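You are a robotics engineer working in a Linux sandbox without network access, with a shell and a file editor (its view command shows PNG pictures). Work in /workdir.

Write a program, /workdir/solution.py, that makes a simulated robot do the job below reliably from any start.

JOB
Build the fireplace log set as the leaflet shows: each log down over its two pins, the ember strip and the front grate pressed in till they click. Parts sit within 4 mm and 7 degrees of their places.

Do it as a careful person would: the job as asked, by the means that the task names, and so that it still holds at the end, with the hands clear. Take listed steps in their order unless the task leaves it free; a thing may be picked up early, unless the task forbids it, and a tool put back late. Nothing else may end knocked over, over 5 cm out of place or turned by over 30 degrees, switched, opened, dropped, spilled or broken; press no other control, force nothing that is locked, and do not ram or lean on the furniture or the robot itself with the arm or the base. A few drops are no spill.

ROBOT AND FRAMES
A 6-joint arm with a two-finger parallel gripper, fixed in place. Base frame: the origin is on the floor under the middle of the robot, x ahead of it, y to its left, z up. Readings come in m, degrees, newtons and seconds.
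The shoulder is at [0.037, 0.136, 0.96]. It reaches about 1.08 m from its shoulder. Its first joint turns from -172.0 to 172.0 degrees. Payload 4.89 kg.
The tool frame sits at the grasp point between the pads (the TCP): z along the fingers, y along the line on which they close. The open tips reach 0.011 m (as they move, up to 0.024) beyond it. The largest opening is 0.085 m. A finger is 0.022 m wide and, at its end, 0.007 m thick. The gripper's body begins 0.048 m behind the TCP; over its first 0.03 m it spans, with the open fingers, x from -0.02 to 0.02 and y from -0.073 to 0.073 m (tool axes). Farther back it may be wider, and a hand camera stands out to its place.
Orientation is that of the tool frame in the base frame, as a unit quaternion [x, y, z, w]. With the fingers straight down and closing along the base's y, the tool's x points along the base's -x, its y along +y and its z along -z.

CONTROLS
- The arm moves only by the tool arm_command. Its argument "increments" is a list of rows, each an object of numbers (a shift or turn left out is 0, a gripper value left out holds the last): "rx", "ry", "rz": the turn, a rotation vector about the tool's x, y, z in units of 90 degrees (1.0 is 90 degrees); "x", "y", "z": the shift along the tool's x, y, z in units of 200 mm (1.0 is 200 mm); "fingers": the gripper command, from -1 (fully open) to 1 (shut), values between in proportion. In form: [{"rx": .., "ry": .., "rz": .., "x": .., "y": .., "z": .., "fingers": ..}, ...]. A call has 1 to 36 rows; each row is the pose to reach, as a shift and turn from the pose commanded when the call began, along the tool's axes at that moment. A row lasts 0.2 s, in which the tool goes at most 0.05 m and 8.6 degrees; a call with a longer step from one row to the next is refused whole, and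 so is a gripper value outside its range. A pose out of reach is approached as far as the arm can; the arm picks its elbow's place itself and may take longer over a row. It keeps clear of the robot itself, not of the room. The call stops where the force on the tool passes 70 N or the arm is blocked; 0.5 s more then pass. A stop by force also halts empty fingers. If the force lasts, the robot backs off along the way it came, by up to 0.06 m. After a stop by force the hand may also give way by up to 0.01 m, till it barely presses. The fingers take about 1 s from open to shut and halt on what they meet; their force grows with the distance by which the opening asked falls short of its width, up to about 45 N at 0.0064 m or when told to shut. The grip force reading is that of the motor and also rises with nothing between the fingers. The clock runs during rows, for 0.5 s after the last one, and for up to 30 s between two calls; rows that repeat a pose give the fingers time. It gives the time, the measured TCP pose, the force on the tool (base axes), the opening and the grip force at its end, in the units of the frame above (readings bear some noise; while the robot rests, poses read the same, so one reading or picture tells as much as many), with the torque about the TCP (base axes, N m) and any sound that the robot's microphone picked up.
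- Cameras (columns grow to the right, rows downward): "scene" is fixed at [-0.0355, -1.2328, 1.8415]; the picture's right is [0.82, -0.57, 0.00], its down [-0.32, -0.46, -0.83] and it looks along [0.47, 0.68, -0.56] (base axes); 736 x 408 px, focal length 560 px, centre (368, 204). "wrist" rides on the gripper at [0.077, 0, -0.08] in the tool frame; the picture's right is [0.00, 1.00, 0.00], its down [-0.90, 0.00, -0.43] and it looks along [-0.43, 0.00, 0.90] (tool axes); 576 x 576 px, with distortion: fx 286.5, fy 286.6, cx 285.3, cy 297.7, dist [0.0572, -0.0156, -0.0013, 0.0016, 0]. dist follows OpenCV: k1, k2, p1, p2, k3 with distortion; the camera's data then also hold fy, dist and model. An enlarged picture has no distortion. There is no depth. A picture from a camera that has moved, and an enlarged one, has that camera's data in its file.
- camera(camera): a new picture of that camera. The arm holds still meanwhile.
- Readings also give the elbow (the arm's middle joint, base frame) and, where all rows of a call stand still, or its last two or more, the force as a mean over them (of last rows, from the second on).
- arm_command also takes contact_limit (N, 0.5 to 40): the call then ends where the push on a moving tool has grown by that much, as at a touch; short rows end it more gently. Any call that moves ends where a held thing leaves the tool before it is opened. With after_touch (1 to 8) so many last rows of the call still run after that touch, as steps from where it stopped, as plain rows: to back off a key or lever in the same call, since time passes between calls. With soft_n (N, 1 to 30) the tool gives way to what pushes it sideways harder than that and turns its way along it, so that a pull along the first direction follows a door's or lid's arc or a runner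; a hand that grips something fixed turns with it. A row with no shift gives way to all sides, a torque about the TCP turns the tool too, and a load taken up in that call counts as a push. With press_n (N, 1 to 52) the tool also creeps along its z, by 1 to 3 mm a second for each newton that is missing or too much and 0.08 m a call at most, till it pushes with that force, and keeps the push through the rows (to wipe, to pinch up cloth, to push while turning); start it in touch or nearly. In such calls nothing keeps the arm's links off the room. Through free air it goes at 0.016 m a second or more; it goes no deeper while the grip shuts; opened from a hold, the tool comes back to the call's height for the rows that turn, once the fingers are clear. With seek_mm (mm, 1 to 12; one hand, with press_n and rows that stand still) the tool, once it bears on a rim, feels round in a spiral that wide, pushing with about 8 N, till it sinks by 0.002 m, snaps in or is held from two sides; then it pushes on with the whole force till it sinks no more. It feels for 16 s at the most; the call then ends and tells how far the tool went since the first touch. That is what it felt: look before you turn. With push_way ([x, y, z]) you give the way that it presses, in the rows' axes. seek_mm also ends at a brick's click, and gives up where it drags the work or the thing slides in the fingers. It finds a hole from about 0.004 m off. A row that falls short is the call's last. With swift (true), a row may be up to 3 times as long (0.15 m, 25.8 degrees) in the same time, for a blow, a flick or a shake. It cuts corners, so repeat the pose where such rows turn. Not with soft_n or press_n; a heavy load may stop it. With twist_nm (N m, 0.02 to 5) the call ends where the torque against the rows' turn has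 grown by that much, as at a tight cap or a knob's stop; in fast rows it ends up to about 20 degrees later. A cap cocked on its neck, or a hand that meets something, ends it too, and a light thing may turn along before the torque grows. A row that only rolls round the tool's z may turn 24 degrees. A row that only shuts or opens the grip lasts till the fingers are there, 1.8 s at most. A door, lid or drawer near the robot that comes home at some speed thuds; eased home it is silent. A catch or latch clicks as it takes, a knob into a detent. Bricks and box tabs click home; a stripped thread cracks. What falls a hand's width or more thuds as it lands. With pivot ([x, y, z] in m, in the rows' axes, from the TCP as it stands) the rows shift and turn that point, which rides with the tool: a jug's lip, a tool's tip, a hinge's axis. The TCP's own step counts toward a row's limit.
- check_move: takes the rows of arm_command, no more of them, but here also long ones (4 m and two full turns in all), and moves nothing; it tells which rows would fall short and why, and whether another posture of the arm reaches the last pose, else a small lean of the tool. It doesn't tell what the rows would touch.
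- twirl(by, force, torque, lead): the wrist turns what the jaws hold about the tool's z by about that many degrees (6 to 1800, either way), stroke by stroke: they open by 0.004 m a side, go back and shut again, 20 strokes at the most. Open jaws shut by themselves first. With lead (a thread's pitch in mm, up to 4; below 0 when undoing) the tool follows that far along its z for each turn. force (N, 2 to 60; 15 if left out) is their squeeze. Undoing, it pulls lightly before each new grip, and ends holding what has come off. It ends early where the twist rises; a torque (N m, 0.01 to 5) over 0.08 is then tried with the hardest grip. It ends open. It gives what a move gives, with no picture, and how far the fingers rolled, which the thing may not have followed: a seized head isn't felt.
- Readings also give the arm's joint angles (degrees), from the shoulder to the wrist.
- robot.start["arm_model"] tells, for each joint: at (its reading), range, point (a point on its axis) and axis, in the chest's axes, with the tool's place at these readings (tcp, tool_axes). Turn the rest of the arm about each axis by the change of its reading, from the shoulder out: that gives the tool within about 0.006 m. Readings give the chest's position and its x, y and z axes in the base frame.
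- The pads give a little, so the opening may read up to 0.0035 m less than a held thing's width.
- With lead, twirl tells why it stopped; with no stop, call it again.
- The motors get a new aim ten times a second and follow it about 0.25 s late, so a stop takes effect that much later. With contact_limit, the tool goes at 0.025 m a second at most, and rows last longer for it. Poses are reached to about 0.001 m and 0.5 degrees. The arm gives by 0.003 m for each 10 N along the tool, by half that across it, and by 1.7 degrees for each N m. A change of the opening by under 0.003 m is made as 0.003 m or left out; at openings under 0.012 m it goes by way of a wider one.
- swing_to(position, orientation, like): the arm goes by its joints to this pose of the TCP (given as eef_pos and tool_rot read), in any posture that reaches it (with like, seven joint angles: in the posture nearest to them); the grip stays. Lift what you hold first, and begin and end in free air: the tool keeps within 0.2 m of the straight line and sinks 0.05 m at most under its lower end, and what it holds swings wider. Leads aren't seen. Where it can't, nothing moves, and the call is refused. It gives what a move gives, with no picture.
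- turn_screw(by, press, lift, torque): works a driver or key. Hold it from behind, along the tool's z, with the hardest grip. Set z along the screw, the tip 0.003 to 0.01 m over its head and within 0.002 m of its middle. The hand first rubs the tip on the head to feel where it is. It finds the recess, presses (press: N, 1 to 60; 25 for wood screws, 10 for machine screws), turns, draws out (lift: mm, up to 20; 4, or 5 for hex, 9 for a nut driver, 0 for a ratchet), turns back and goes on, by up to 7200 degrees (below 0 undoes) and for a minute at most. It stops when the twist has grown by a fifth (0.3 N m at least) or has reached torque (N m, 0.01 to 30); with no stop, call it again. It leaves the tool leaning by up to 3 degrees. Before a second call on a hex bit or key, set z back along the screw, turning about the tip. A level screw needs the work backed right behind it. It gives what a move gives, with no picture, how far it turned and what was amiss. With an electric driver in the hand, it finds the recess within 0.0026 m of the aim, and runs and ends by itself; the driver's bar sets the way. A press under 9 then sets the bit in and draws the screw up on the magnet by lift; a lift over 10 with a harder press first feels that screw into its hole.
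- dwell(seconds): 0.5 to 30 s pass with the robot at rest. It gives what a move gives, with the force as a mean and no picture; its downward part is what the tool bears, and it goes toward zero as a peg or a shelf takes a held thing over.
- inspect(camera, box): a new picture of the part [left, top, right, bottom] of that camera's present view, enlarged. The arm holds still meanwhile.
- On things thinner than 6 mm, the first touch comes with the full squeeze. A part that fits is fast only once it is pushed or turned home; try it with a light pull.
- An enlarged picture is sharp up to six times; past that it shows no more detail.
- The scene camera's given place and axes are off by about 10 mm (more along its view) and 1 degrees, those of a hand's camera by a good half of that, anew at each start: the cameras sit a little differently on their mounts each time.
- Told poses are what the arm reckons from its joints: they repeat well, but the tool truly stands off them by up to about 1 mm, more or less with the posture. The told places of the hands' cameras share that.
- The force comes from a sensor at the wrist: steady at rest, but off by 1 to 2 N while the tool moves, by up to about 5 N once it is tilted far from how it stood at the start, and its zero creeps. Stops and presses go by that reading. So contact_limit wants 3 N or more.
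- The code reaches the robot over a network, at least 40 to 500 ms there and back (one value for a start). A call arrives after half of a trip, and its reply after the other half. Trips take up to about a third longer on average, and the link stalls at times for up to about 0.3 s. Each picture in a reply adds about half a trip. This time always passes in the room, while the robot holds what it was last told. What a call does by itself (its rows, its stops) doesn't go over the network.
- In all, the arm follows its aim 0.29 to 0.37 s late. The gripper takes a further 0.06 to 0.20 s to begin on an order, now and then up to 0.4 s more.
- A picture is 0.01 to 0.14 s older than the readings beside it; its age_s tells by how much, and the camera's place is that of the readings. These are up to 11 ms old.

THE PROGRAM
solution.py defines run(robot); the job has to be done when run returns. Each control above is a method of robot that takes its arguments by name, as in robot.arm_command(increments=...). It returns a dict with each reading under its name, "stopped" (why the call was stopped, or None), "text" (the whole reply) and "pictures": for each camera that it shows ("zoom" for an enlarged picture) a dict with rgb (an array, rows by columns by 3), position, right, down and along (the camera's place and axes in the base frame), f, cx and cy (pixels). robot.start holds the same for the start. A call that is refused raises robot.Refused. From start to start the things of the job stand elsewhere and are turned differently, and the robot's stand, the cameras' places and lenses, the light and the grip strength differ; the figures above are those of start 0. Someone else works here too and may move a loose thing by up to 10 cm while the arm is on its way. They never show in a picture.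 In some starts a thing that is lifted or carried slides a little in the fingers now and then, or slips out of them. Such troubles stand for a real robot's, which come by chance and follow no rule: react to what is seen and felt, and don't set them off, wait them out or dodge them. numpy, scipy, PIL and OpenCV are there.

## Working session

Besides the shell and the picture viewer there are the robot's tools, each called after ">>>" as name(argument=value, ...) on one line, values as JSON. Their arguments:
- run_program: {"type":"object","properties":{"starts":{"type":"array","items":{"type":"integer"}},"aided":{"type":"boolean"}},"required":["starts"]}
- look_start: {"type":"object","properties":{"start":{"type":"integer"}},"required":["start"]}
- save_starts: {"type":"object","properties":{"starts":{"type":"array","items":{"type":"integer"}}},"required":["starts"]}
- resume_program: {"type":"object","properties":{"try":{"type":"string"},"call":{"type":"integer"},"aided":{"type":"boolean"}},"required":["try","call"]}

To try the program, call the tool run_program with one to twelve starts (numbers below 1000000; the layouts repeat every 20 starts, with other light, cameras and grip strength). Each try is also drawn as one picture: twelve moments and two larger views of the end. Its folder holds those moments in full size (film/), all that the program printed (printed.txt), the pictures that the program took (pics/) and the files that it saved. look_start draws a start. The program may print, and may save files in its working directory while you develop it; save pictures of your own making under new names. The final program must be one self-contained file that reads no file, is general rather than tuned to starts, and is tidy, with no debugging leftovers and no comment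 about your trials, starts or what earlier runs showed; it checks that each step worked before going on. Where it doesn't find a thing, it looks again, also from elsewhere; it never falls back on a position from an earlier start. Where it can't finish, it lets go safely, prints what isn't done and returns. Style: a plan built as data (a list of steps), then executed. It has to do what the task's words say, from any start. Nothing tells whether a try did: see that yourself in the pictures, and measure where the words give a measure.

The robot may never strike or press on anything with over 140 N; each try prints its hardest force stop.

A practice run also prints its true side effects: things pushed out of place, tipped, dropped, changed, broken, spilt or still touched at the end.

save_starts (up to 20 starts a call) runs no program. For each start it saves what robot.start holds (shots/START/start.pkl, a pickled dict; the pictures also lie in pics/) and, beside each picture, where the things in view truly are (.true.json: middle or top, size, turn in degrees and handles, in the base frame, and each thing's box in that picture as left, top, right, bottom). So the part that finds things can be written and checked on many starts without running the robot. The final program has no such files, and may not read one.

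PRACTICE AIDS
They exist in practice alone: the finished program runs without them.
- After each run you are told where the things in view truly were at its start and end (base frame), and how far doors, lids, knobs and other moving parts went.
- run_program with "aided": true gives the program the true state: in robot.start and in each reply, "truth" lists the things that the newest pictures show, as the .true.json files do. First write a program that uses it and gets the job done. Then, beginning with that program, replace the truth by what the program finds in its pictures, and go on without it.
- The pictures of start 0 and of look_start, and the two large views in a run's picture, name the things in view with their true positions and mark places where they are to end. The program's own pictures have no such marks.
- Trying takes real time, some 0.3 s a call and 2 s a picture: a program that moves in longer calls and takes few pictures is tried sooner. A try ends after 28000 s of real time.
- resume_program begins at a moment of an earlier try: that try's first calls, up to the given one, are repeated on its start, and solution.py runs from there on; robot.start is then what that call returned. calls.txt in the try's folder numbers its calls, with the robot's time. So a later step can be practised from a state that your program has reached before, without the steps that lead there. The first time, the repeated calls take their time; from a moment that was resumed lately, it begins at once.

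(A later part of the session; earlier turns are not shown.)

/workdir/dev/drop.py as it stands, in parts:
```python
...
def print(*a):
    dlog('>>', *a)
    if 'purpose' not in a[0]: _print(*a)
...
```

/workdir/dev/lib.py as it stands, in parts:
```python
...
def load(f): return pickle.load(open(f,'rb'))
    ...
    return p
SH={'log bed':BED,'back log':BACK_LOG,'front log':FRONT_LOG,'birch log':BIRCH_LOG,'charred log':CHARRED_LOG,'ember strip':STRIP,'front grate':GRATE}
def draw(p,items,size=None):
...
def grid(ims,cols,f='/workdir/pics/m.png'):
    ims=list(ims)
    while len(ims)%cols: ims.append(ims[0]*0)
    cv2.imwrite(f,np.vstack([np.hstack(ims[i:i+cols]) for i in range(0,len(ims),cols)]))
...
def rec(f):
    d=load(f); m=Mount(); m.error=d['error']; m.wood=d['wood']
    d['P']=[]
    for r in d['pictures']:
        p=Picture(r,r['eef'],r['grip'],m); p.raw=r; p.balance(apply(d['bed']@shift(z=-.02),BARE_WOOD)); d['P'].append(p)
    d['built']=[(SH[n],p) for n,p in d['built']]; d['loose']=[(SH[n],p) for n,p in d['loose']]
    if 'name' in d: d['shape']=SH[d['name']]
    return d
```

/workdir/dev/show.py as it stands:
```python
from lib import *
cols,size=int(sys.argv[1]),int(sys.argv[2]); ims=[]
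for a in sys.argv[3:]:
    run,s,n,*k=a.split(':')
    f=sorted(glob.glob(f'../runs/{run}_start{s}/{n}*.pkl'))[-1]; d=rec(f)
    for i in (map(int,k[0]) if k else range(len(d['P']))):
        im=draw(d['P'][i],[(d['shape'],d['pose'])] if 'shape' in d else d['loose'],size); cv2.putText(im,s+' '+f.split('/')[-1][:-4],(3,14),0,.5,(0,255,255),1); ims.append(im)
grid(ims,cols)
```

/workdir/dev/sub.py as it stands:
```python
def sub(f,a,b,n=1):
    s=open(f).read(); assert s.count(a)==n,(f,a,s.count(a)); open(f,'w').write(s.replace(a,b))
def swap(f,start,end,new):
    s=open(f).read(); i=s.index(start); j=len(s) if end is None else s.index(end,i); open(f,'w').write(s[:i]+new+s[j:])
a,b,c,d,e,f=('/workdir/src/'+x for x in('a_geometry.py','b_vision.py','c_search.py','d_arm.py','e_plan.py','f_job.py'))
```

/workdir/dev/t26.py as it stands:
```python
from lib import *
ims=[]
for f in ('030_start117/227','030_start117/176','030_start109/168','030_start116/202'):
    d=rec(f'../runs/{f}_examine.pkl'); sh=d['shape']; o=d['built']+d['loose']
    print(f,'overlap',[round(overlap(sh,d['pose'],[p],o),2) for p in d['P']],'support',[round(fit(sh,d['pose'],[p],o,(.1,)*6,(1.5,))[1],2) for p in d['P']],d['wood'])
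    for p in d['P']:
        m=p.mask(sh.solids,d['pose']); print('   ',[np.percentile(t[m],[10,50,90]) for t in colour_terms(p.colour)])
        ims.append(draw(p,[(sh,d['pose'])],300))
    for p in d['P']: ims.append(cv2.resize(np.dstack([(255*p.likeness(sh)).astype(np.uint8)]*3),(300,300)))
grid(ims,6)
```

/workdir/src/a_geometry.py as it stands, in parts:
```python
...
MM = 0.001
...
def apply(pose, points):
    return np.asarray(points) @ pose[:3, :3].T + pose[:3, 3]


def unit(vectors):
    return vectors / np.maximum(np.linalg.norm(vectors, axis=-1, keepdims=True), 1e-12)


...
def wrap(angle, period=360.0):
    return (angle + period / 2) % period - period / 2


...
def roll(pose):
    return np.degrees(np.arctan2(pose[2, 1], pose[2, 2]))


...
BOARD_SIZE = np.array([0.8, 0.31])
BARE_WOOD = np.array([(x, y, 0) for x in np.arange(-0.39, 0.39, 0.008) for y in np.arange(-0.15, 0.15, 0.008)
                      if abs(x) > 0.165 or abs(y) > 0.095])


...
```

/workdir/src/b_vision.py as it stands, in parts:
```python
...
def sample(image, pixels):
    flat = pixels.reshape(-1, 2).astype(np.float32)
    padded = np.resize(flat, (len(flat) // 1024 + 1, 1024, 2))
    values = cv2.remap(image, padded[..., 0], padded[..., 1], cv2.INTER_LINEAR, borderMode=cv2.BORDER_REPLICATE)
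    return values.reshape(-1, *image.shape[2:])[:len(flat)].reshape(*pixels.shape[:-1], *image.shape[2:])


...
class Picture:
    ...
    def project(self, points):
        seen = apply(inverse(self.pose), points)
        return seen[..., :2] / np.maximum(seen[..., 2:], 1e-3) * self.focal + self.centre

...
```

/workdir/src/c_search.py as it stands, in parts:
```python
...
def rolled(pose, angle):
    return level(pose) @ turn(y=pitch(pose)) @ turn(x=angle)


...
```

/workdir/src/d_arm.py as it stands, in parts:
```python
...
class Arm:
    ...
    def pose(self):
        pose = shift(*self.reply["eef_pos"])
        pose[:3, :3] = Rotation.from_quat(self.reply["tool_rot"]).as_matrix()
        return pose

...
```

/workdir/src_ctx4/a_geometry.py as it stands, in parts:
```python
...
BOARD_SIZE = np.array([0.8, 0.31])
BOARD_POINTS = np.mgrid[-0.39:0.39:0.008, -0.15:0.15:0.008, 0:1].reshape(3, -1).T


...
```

View /workdir/pics/m.png

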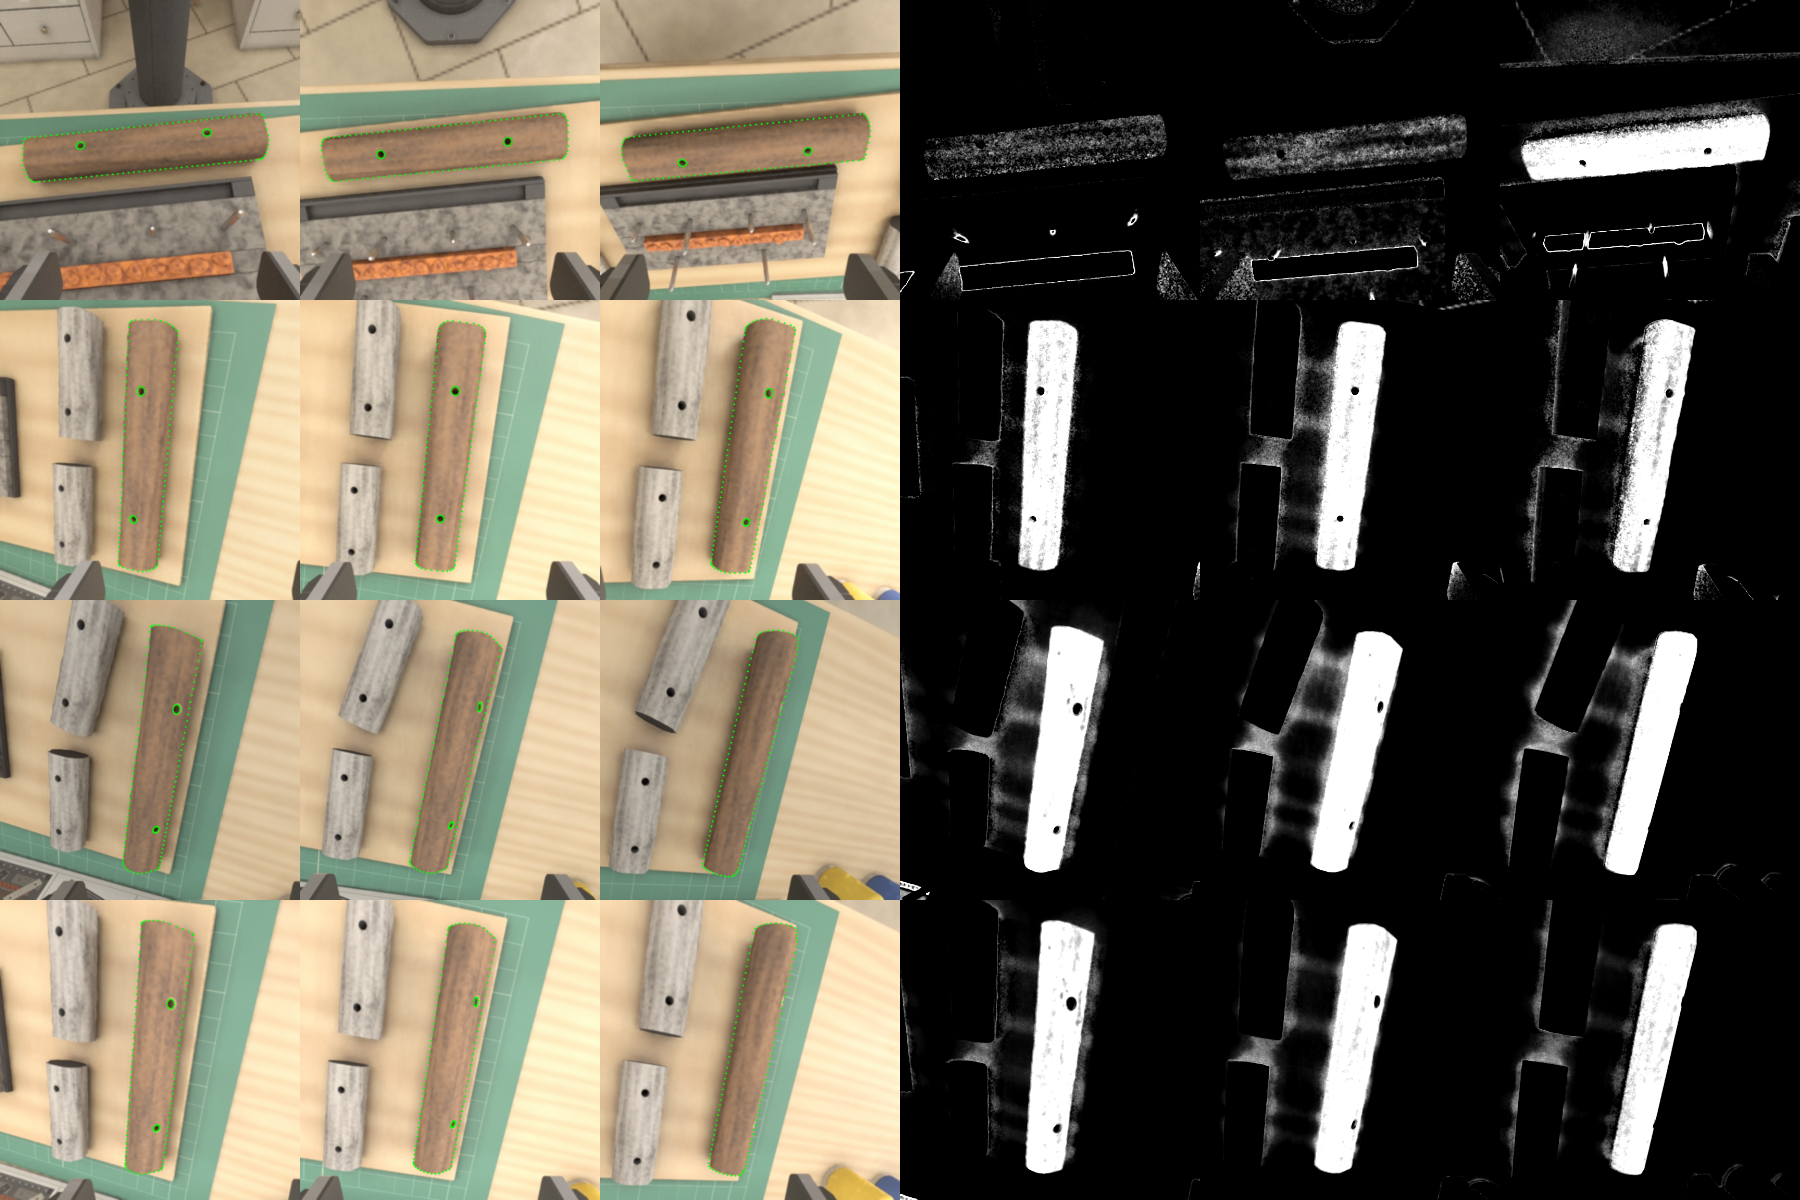

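```bash
cd /workdir/dev; python3 - <<'E'
from sub import *
sub(a,"BOARD_POINTS = np.mgrid[-0.39:0.39:0.008, -0.15:0.15:0.008, 0:1].reshape(3, -1).T\n","""BARE_WOOD = np.array([(x, y, 0) for x in np.arange(-0.39, 0.39, 0.008) for y in np.arange(-0.15, 0.15, 0.008)
                      if abs(x) > 0.165 or abs(y) > 0.095])
""")
sub(f,"BOARD_POINTS","BARE_WOOD",2)
sub('/workdir/dev/lib.py',"BOARD_POINTS","BARE_WOOD")
E
python3 t26.py | grep overlap | sed 's/np.float64//g'; cat > t22.py <<'E'
from lib import *
rows=[]
for f in sorted(glob.glob('../runs/030_start*/*_examine.pkl')):
    d=load(f)
    if 'log' not in d['name']: continue
    ts=[t for t in d['pictures'][-1]['truth'] or [] if t['name']==d['name']]
    if not ts: continue
    t=min(ts,key=lambda t: np.linalg.norm(np.array(t['centre'])-d['pose'][:3,3]))
    rows.append((f,d['name'],t['tilt'],round(roll(d['pose']))))
pickle.dump(rows,open('logrows2.pkl','wb'))
for r in rows:
    if r[2]>10 or abs(r[3])>10: print(r[0][12:-12],r[1:],'' if abs(abs(r[3])-r[2])<20 else 'WRONG')
def patch(p,shape,pose,hole):
    g=np.stack(np.meshgrid(np.linspace(-12,12,120),np.linspace(-12,12,120),[0.]),-1)[:,:,0]*MM+hole
    return (255*np.clip(sample(p.rgb,p.project(apply(pose,g)))[...,::-1],0,1)**.6).astype(np.uint8)
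sel=[r for r in rows if 20<r[2]<160 and r[1]!='front log'][:18]
ims=[]
for f,n,t,r in sel:
    d=rec(f); pose=rolled(d['pose'],wrap(r,180))
    for p in d['P']:
        for h in d['shape'].holes:
            im=patch(p,d['shape'],pose,h); cv2.putText(im,f'{n[:5]} {t} {unit(p.eye-apply(pose,h))@pose[:3,2]:.1f}',(2,12),0,.4,(0,255,255),1); ims.append(im)
grid(ims,12)
E
python3 t22.py
```

```text
030_start117/227 overlap [(0.79), (0.87), (0.87)] support [(0.4), (0.6), (0.53)] [0.86 0.69 0.49]
030_start117/176 overlap [(0.9), (0.9), (0.84)] support [(0.59), (0.73), (0.48)] [0.77 0.66 0.5 ]
030_start109/168 overlap [(0.89), (0.89), (0.9)] support [(0.56), (0.64), (0.44)] [0.66 0.55 0.4 ]
030_start116/202 overlap [(0.91), (0.91), (0.89)] support [(0.74), (0.71), (0.38)] [0.83 0.68 0.5 ]
start101/122 ('back log', 180, 180) 
start101/150 ('back log', 129, 127) 
start101/178 ('back log', 90, 90) 
start101/206 ('back log', 51, 52) 
start101/310 ('front log', 180, 177) 
start101/338 ('front log', 133, 137) 
start101/366 ('front log', 90, 96) 
start101/394 ('front log', 47, 48) 
start101/480 ('front log', 133, 135) 
start101/508 ('front log', 90, 97) 
start101/536 ('front log', 47, 48) 
start108/231 ('front log', 90, 93) 
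start108/259 ('front log', 47, 48) 
start108/345 ('front log', 0, 90) WRONG
start108/357 ('front log', 0, 90) WRONG
start108/369 ('front log', 0, 90) WRONG
start108/381 ('front log', 0, 90) WRONG
start108/393 ('front log', 0, 90) WRONG
start108/405 ('front log', 0, 90) WRONG
start108/417 ('front log', 0, 90) WRONG
start108/429 ('front log', 0, 90) WRONG
start108/441 ('front log', 0, 90) WRONG
start108/453 ('front log', 0, 90) WRONG
start108/465 ('front log', 0, 90) WRONG
start108/477 ('front log', 0, 90) WRONG
start108/489 ('front log', 0, 90) WRONG
start108/501 ('front log', 0, 90) WRONG
start108/513 ('front log', 0, 90) WRONG
start108/525 ('front log', 0, 90) WRONG
start108/537 ('front log', 0, 90) WRONG
start108/549 ('front log', 0, 90) WRONG
start109/140 ('back log', 180, 179) 
start109/168 ('back log', 129, -51) WRONG
start109/196 ('back log', 180, 179) 
start109/224 ('back log', 129, -52) WRONG
start109/252 ('back log', 180, 179) 
start109/280 ('back log', 180, 179) 
start109/308 ('back log', 129, -51) WRONG
start109/336 ('back log', 180, 179) 
start109/364 ('back log', 129, -51) WRONG
start110/177 ('back log', 114, -119) 
start110/205 ('back log', 51, -52) 
start110/291 ('front log', 123, 92) WRONG
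start110/318 ('front log', 133, -136) 
start110/346 ('front log', 90, 84) 
start110/374 ('front log', 133, -137) 
start110/402 ('front log', 90, 84) 
start110/430 ('front log', 133, -139) 
start110/458 ('front log', 90, 84) 
start110/486 ('front log', 133, -136) 
start110/515 ('front log', 90, -84) 
start111/435 ('charred log', 180, 180) 
start111/463 ('charred log', 131, 134) 
start111/491 ('charred log', 90, 95) 
start111/519 ('charred log', 49, 49) 
start114/194 ('back log', 129, 130) 
start114/222 ('back log', 90, -99) 
start114/250 ('back log', 51, -52) 
start114/354 ('front log', 49, 104) WRONG
start114/374 ('front log', 49, 123) WRONG
start114/394 ('front log', 48, 123) WRONG
start114/413 ('front log', 41, 91) WRONG
start116/174 ('back log', 180, 179) 
start116/202 ('back log', 129, -51) WRONG
start116/230 ('back log', 180, 179) 
start116/258 ('back log', 129, -50) WRONG
start116/286 ('back log', 180, 179) 
start116/314 ('back log', 180, -1) WRONG
start116/326 ('back log', 180, 179) 
start116/354 ('back log', 129, -53) WRONG
start116/382 ('back log', 180, 179) 
start116/410 ('back log', 129, -52) WRONG
start117/199 ('back log', 31, -30) 
```

View /workdir/pics/m.png

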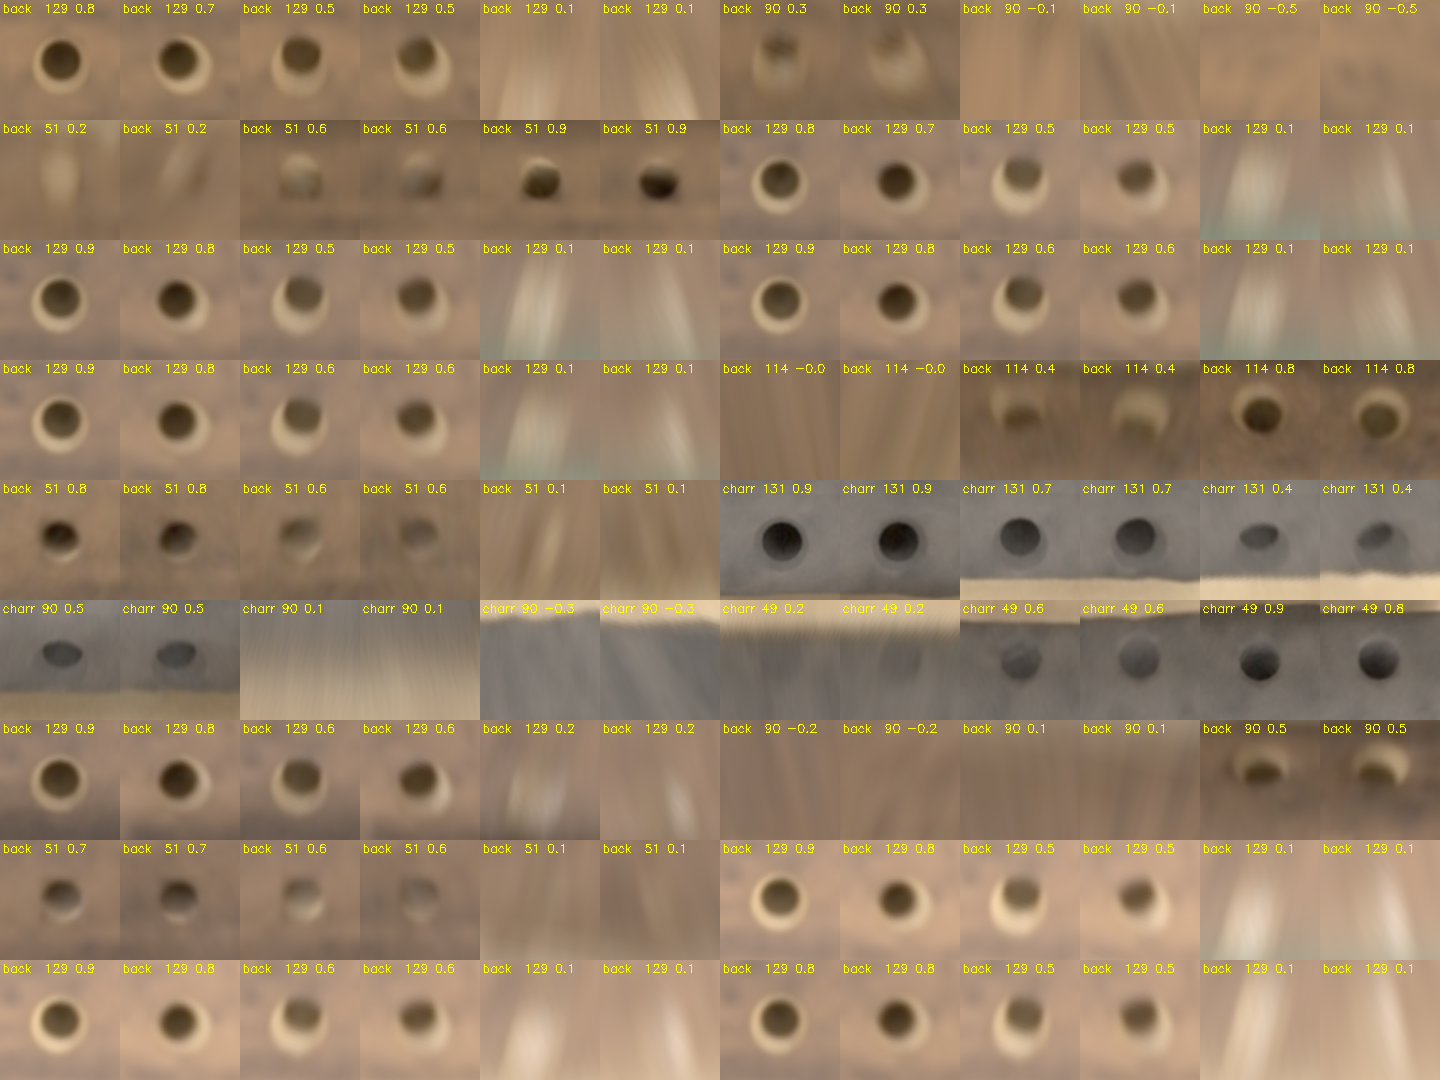

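```bash
cd /workdir; for s in 108 114; do echo == $s; grep -E "examine|lay |shove|>>|call|feel|held|grasp|last" runs/030_start$s/dev.txt | grep -v snap | sed -E 's/ +/ /g; s/(survey [^;]*);.*/\1/' | cut -c1-170 | awk '/examine front log/{p=1} p' | head -34; done; cd dev; python3 show.py 6 300 030:114:354 030:114:394 030:114:413 030:114:4[3-4]*examine 030:114:4[01]*grasp 030:114:4[2]*grasp  030:114:4[2]*held
```

```text
== 108
208 441s examine front log 1.77 [-255.3 79.5 -0.4] h90.1 p0.0 r0.0 | err [-0.3 0.2 -0.4] -0.5 tilt 0
211 447s last front log 1.81 [-254.9 79.5 -0.4] h90.2 p0.0 r0.0 | err [-0.3 -0.2 -0.4] -0.4 tilt 0
216 458s grasp front log 0.00 [-255.3 79.5 -0.4] h90.1 p0.0 r0.0 | err [ 0.7 -0.8 -0.4] -0.5 tilt 0
218 461s held front log 0.95 [-255.2 79.2 29.3] h90.1 p-0.0 r-0.1 slid [ 0. -0. 0.] [-0. -0. 0.] w44.5 | err [ 0.4 -1. -0.7] -0.5 tilt 0
 call 220 466.3 ['heard: thud']
>> left front log: dropped on purpose
231 489s examine front log 1.61 [-198.2 73.7 2. ] h100.3 p0.0 r93.0 | err [ 0.2 0. -1.2] -0.3 tilt 90
234 499s last front log 1.63 [-198. 73.7 2. ] h100.2 p0.0 r93.0 | err [ 0.2 -0.2 -1.2] -0.4 tilt 90
239 509s grasp front log 0.00 [-198.2 73.7 2. ] h100.3 p0.0 r93.0 | err [ 0.2 -1. -1.2] -0.3 tilt 90
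241 512s held front log 0.92 [-198.5 73.8 32. ] h100.3 p0.0 r92.9 slid [0. 0. 0.] [-0. -0. 0.] w40.0 | err [ 0.3 -0.8 -0.2] -0.3 tilt 90
241 512s lay front log 0.00 [-200. 40. 2.3] h90.0 p0.0 r53.9 
245 feel 10.7 F [3.3 0.7 3.7] tool [-210.4 40.2 14.3] h89.8 p-0.0 r-39.0 w 40.0
259 551s examine front log 1.61 [-203. 39.9 1.6] h90.0 p-0.0 r48.0 | err [0.4 0.5 0.5] -0.6 tilt 47
262 562s last front log 1.63 [-202.9 39.5 1.5] h90.1 p-0.0 r48.0 | err [-0. 0.5 0.4] -0.5 tilt 47
267 572s grasp front log 0.00 [-203. 39.9 1.6] h90.0 p-0.0 r48.0 | err [ 0.4 -0.5 0.5] -0.6 tilt 47
269 575s held front log 0.93 [-202.9 39.9 31.1] h90.2 p0.0 r47.8 slid [-0. -0. 0.] [-0.2 0.1 0. ] w42.2 | err [ 0.4 -0.5 -0. ] -0.4 tilt 47
269 575s lay front log 0.00 [-200. 60. 1.5] h90.0 p0.0 r11.9 
273 feel 12.0 F [3.3 0.9 2.7] tool [-209.9 59.8 15.9] h90.1 p-0.1 r-36.4 w 42.2
287 615s examine front log 1.73 [-205.1 59.9 -0.2] h90.4 p0.0 r0.7 | err [ 0.4 -0.2 -0.3] -0.1 tilt 0
290 624s last front log 1.72 [-204.9 59.9 -0.2] h90.5 p0.0 r0.7 | err [ 0.4 -0.4 -0.3] -0.1 tilt 0
295 635s grasp front log 0.00 [-205.1 59.9 -0.2] h90.4 p0.0 r0.7 | err [ 0.4 -0.2 -0.3] -0.1 tilt 0
297 638s held front log 0.94 [-205.1 59.7 29.3] h90.5 p0.0 r0.5 slid [-0. -0. -0.] [-0.2 0. 0.1] w44.5 | err [ 0.2 -0.2 -0.8] -0.1 tilt 0
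300 645s held front log 0.72 [-74.4 -23.8 99.5] h-0.0 p0.1 r0.0 slid [-0. 0. 0.] [ 0. -0. 0.] w44.5 | err [-0.4 -0.6 -0.8] 0.4 tilt 1
322 694s examine front log 1.75 [-265. -75.5 -0.5] h89.9 p0.0 r0.6 | err [-0.4 -0.2 -0.5] -0.6 tilt 0
325 700s last front log 1.71 [-264.7 -75.3 -0.5] h90.0 p0.0 r0.6 | err [-0.2 -0.5 -0.5] -0.6 tilt 0
330 710s grasp front log 0.00 [-265. -75.5 -0.5] h89.9 p0.0 r0.6 | err [ 0.6 -0.2 -0.5] -0.6 tilt 0
332 713s held front log 0.99 [-264.7 -75.1 29.3] h90.0 p0.0 r0.4 slid [-0. -0. -0.] [-0.1 0. 0.1] w44.8 | err [-0. -0.5 -0.7] -0.6 tilt 0
>> right front log: dropped on purpose
 call 335 721.2 ['heard: thud']
345 743s examine front log 0.49 [-408. -196.9 1.6] h-2.0 p-0.1 r90.1 | err [-175.8 332.9 -18.4] -2.6 tilt 0
357 772s examine front log 0.59 [-515.5 -197. 1.5] h-0.6 p-0.1 r90.1 | err [-176.7 440.3 -18.4] -1.2 tilt 0
>> right front log: it isn't in sight
369 800s examine front log 0.59 [-408.7 -197.5 -4.1] h-0.6 p0.2 r89.7 | err [-176.5 333.6 -24. ] -1.2 tilt 0
381 828s examine front log 0.57 [-514.2 -197.3 1.5] h-0.5 p-0.1 r90.1 | err [-177. 439. -18.4] -1.1 tilt 0
== 114
331 777s examine front log 1.74 [-253.9 62.3 -0.4] h91.2 p0.0 r-0.4 | err [-0. 0.4 0.2] 0.1 tilt 0
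334 783s last front log 1.74 [-253.9 62. -0.5] h91.3 p0.0 r-0.4 | err [-0.3 0.5 0.2] 0.1 tilt 0
339 793s grasp front log 0.00 [-253.9 62.3 -0.4] h91.2 p0.0 r-0.4 | err [-0. 0.4 0.2] 0.1 tilt 0
341 796s held front log 0.96 [-253.9 62. 28.8] h91.2 p0.2 r-0.4 slid [-0. 0. -0.] [0. 0.1 0. ] w44.9 | err [-0.2 0.4 0.4] 0.1 tilt 0
>> left front log: dropped on purpose
354 826s examine front log 1.27 [-153.9 4.9 33.5] h-10.4 p-41.3 r104.4 | err [-0. 8.1 11. ] -6.6 tilt 49
357 839s last front log 1.13 [-153.7 5.6 33.5] h-10.4 p-41.3 r104.4 | err [ 0.7 7.8 11. ] -6.6 tilt 49
>> left front log: the fingers didn't close on it
374 877s examine front log 1.23 [-154.5 4.7 32.6] h-13.3 p-40.9 r123.2 | err [-0.2 7.7 10.2] -6.5 tilt 49
377 888s last front log 1.26 [-154.7 4.3 32.6] h166.8 p40.9 r-123.2 | err [-0.6 7.9 10.2] -6.4 tilt 49
>> left front log: the fingers didn't close on it
394 926s examine front log 1.14 [-155.2 -12.3 36.7] h5.3 p-46.0 r123.2 | err [-4.2 9.3 15.3] -6.9 tilt 48
396 936s last front log 1.01 [-155.2 -11.6 36.7] h5.3 p-46.0 r123.2 | err [-3.4 9.3 15.3] -6.9 tilt 48
>> left front log: the fingers didn't close on it
413 974s examine front log 1.04 [-156. -21.3 43.3] h26.4 p-47.1 r90.5 | err [-3.1 8.6 21.8] -1.8 tilt 41
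419 984s examine front log 1.77 [-259.8 -93.3 -0.4] h87.3 p0.0 r0.4 | err [-0.2 0.2 0.2] 0.2 tilt 0
422 989s last front log 1.73 [-259.8 -93.3 -0.4] h87.4 p0.0 r0.4 | err [-0.2 0.3 0.2] 0.2 tilt 0
427 999s grasp front log 0.00 [-259.8 -93.3 -0.4] h87.3 p0.0 r0.4 | err [-0.2 0.2 0.2] 0.2 tilt 0
429 1002s held front log 0.99 [-260. -93.5 29.6] h87.3 p0.1 r0.4 slid [-0. 0. -0.] [0. 0.2 0. ] w44.5 | err [-0.4 0.4 0.2] 0.2 tilt 0
432 1009s held front log 0.85 [-74.5 -24.7 100. ] h0.0 p-0.0 r0.0 slid [-0. 0. 0.] [-0. 0. 0.] w44.5 | err [0. 0.4 0.6] -0.1 tilt 0
439 1025s held front log 0.83 [-73.9 -23.8 99.8] h-0.3 p1.6 r1.3 slid [ 1.1 0. -0.5] [ 1.2 1.8 -0. ] w44.5 | err [-0.1 -0.5 -0.7] -0.4 tilt 2
445 1039s held front log 0.78 [-75.4 -22.9 100.7] h0.2 p2.3 r0.1 slid [-0.5 0. 0.6] [ 0.2 2.3 -0.1] w44.5 | err [-0.2 -0. 0.2] 0.1 tilt 3
452 1056s held front log 0.75 [-74.8 -23.4 100.6] h0.1 p3.9 r0.2 slid [0.3 0. 0.4] [ 0.2 4. -0.1] w44.5 | err [ 0.3 -0.6 -0.9] -0.0 tilt 4
459 1072s held front log 0.71 [-74.8 -23.8 100.3] h-0.0 p4.5 r-0.5 slid [0.2 0. 0.5] [-0.3 4.5 -0.1] w44.5 | err [-0.1 -0.5 -0.1] -0.2 tilt 5
466 1089s held front log 0.66 [-74.2 -23.2 100.5] h-0.3 p5.3 r0.2 slid [0.8 0. 0.4] [ 0.4 5.3 -0.2] w44.5 | err [-0.6 -1.2 -1. ] -0.5 tilt 5
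473 1105s held front log 0.25 [-50.4 -24. 95.2] h0.0 p-1.8 r1.1 slid [24.9 -0.1 -4.9] [ 1. -1.7 0.1] w44.5 | err [ -1.6 -24.9 -6.3] -0.1 tilt 8
>> left front log: it has shifted in the fingers
473 1105s lay front log 0.00 [ -74.2 -121.3 -0. ] h2.0 p-0.0 r-0.0 
476 feel 18.4 F [ 0.4 0.2 -0.8] tool [ -80.4 -120.9 18.2] h2.4 p-17.9 r-2.0 w 44.5
493 1145s examine front log 1.74 [ -73.9 -123. 0. ] h1.1 p-0.0 r-1.7 | err [-0.7 0. 0.5] -0.0 tilt 0
496 1154s last front log 1.79 [ -74. -123.2 0. ] h1.1 p-0.0 r-1.7 | err [-0.9 0.2 0.5] -0.0 tilt 0
501 1165s grasp front log 0.00 [ -73.9 -123. 0. ] h1.1 p-0.0 r-1.7 | err [0.3 0. 0.5] -0.0 tilt 0
503 1168s held front log 0.98 [ -74.1 -123.1 29.4] h1.2 p-0.0 r-1.8 slid [-0. 0. -0.] [0. 0. 0.1] w44.9 | err [ 0.2 0.2 -0.1] 0.1 tilt 0
506 1173s held front log 0.89 [-74.8 -24.3 99.4] h0.1 p0.1 r-0.4 slid [0. 0. 0.] [-0. 0. 0.] w44.9 | err [-0.1 0.6 -0.1] -0.1 tilt 1Traceback (most recent call last):
  File "/workdir/dev/show.py", line 5, in <module>
    f=sorted(glob.glob(f'../runs/{run}_start{s}/{n}*.pkl'))[-1]; d=rec(f)
      ~~~~~~~~~~~~~~~~~~~~~~~~~~~~~~~~~~~~~~~~~~~~~~~~~~~~~^^^^
IndexError: list index out of range
```

View /workdir/pics/m.png

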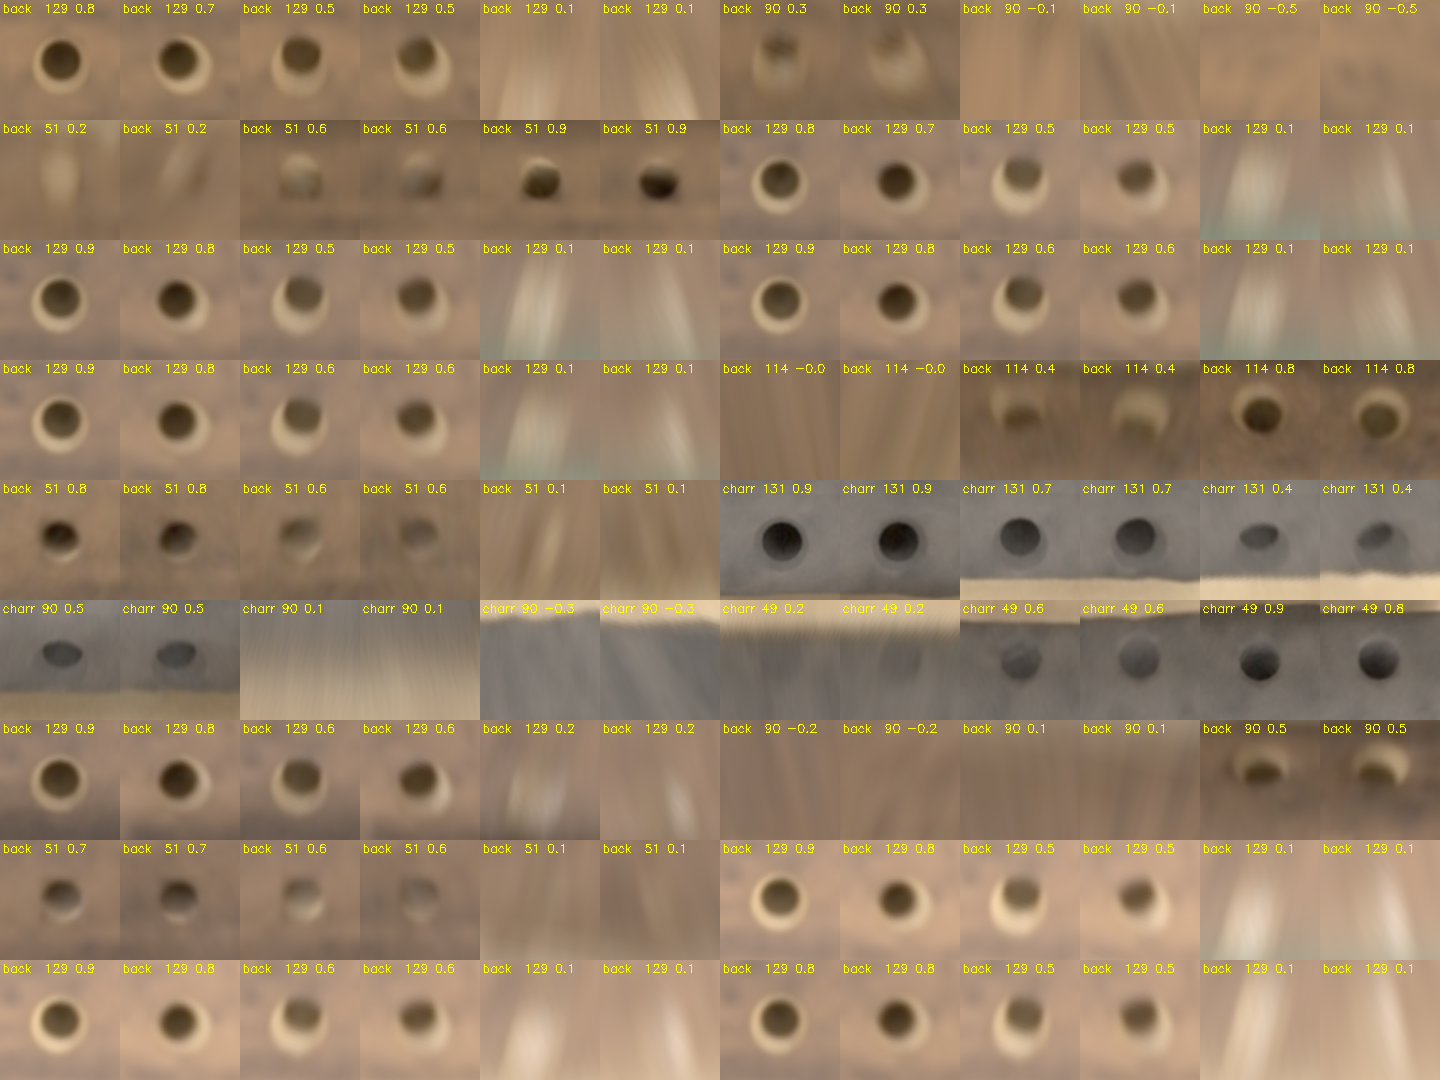

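```bash
cd /workdir/dev; python3 show.py 6 300 030:114:354 030:114:394 030:114:413 030:114:357 030:114:349 | tail -1; ls ../runs/030_start114/34* ../runs/030_start114/35*
```

```text
../runs/030_start114/341_held.pkl
../runs/030_start114/348_survey.pkl
../runs/030_start114/354_examine.pkl
../runs/030_start114/357_last.pklTraceback (most recent call last):
  File "/workdir/dev/show.py", line 5, in <module>
    f=sorted(glob.glob(f'../runs/{run}_start{s}/{n}*.pkl'))[-1]; d=rec(f)
      ~~~~~~~~~~~~~~~~~~~~~~~~~~~~~~~~~~~~~~~~~~~~~~~~~~~~~^^^^
IndexError: list index out of range
```

```bash
cd /workdir/dev; python3 show.py 6 280 030:114:354 030:114:394 030:114:413 030:114:357 030:114:348
```

```text
(no output)
```

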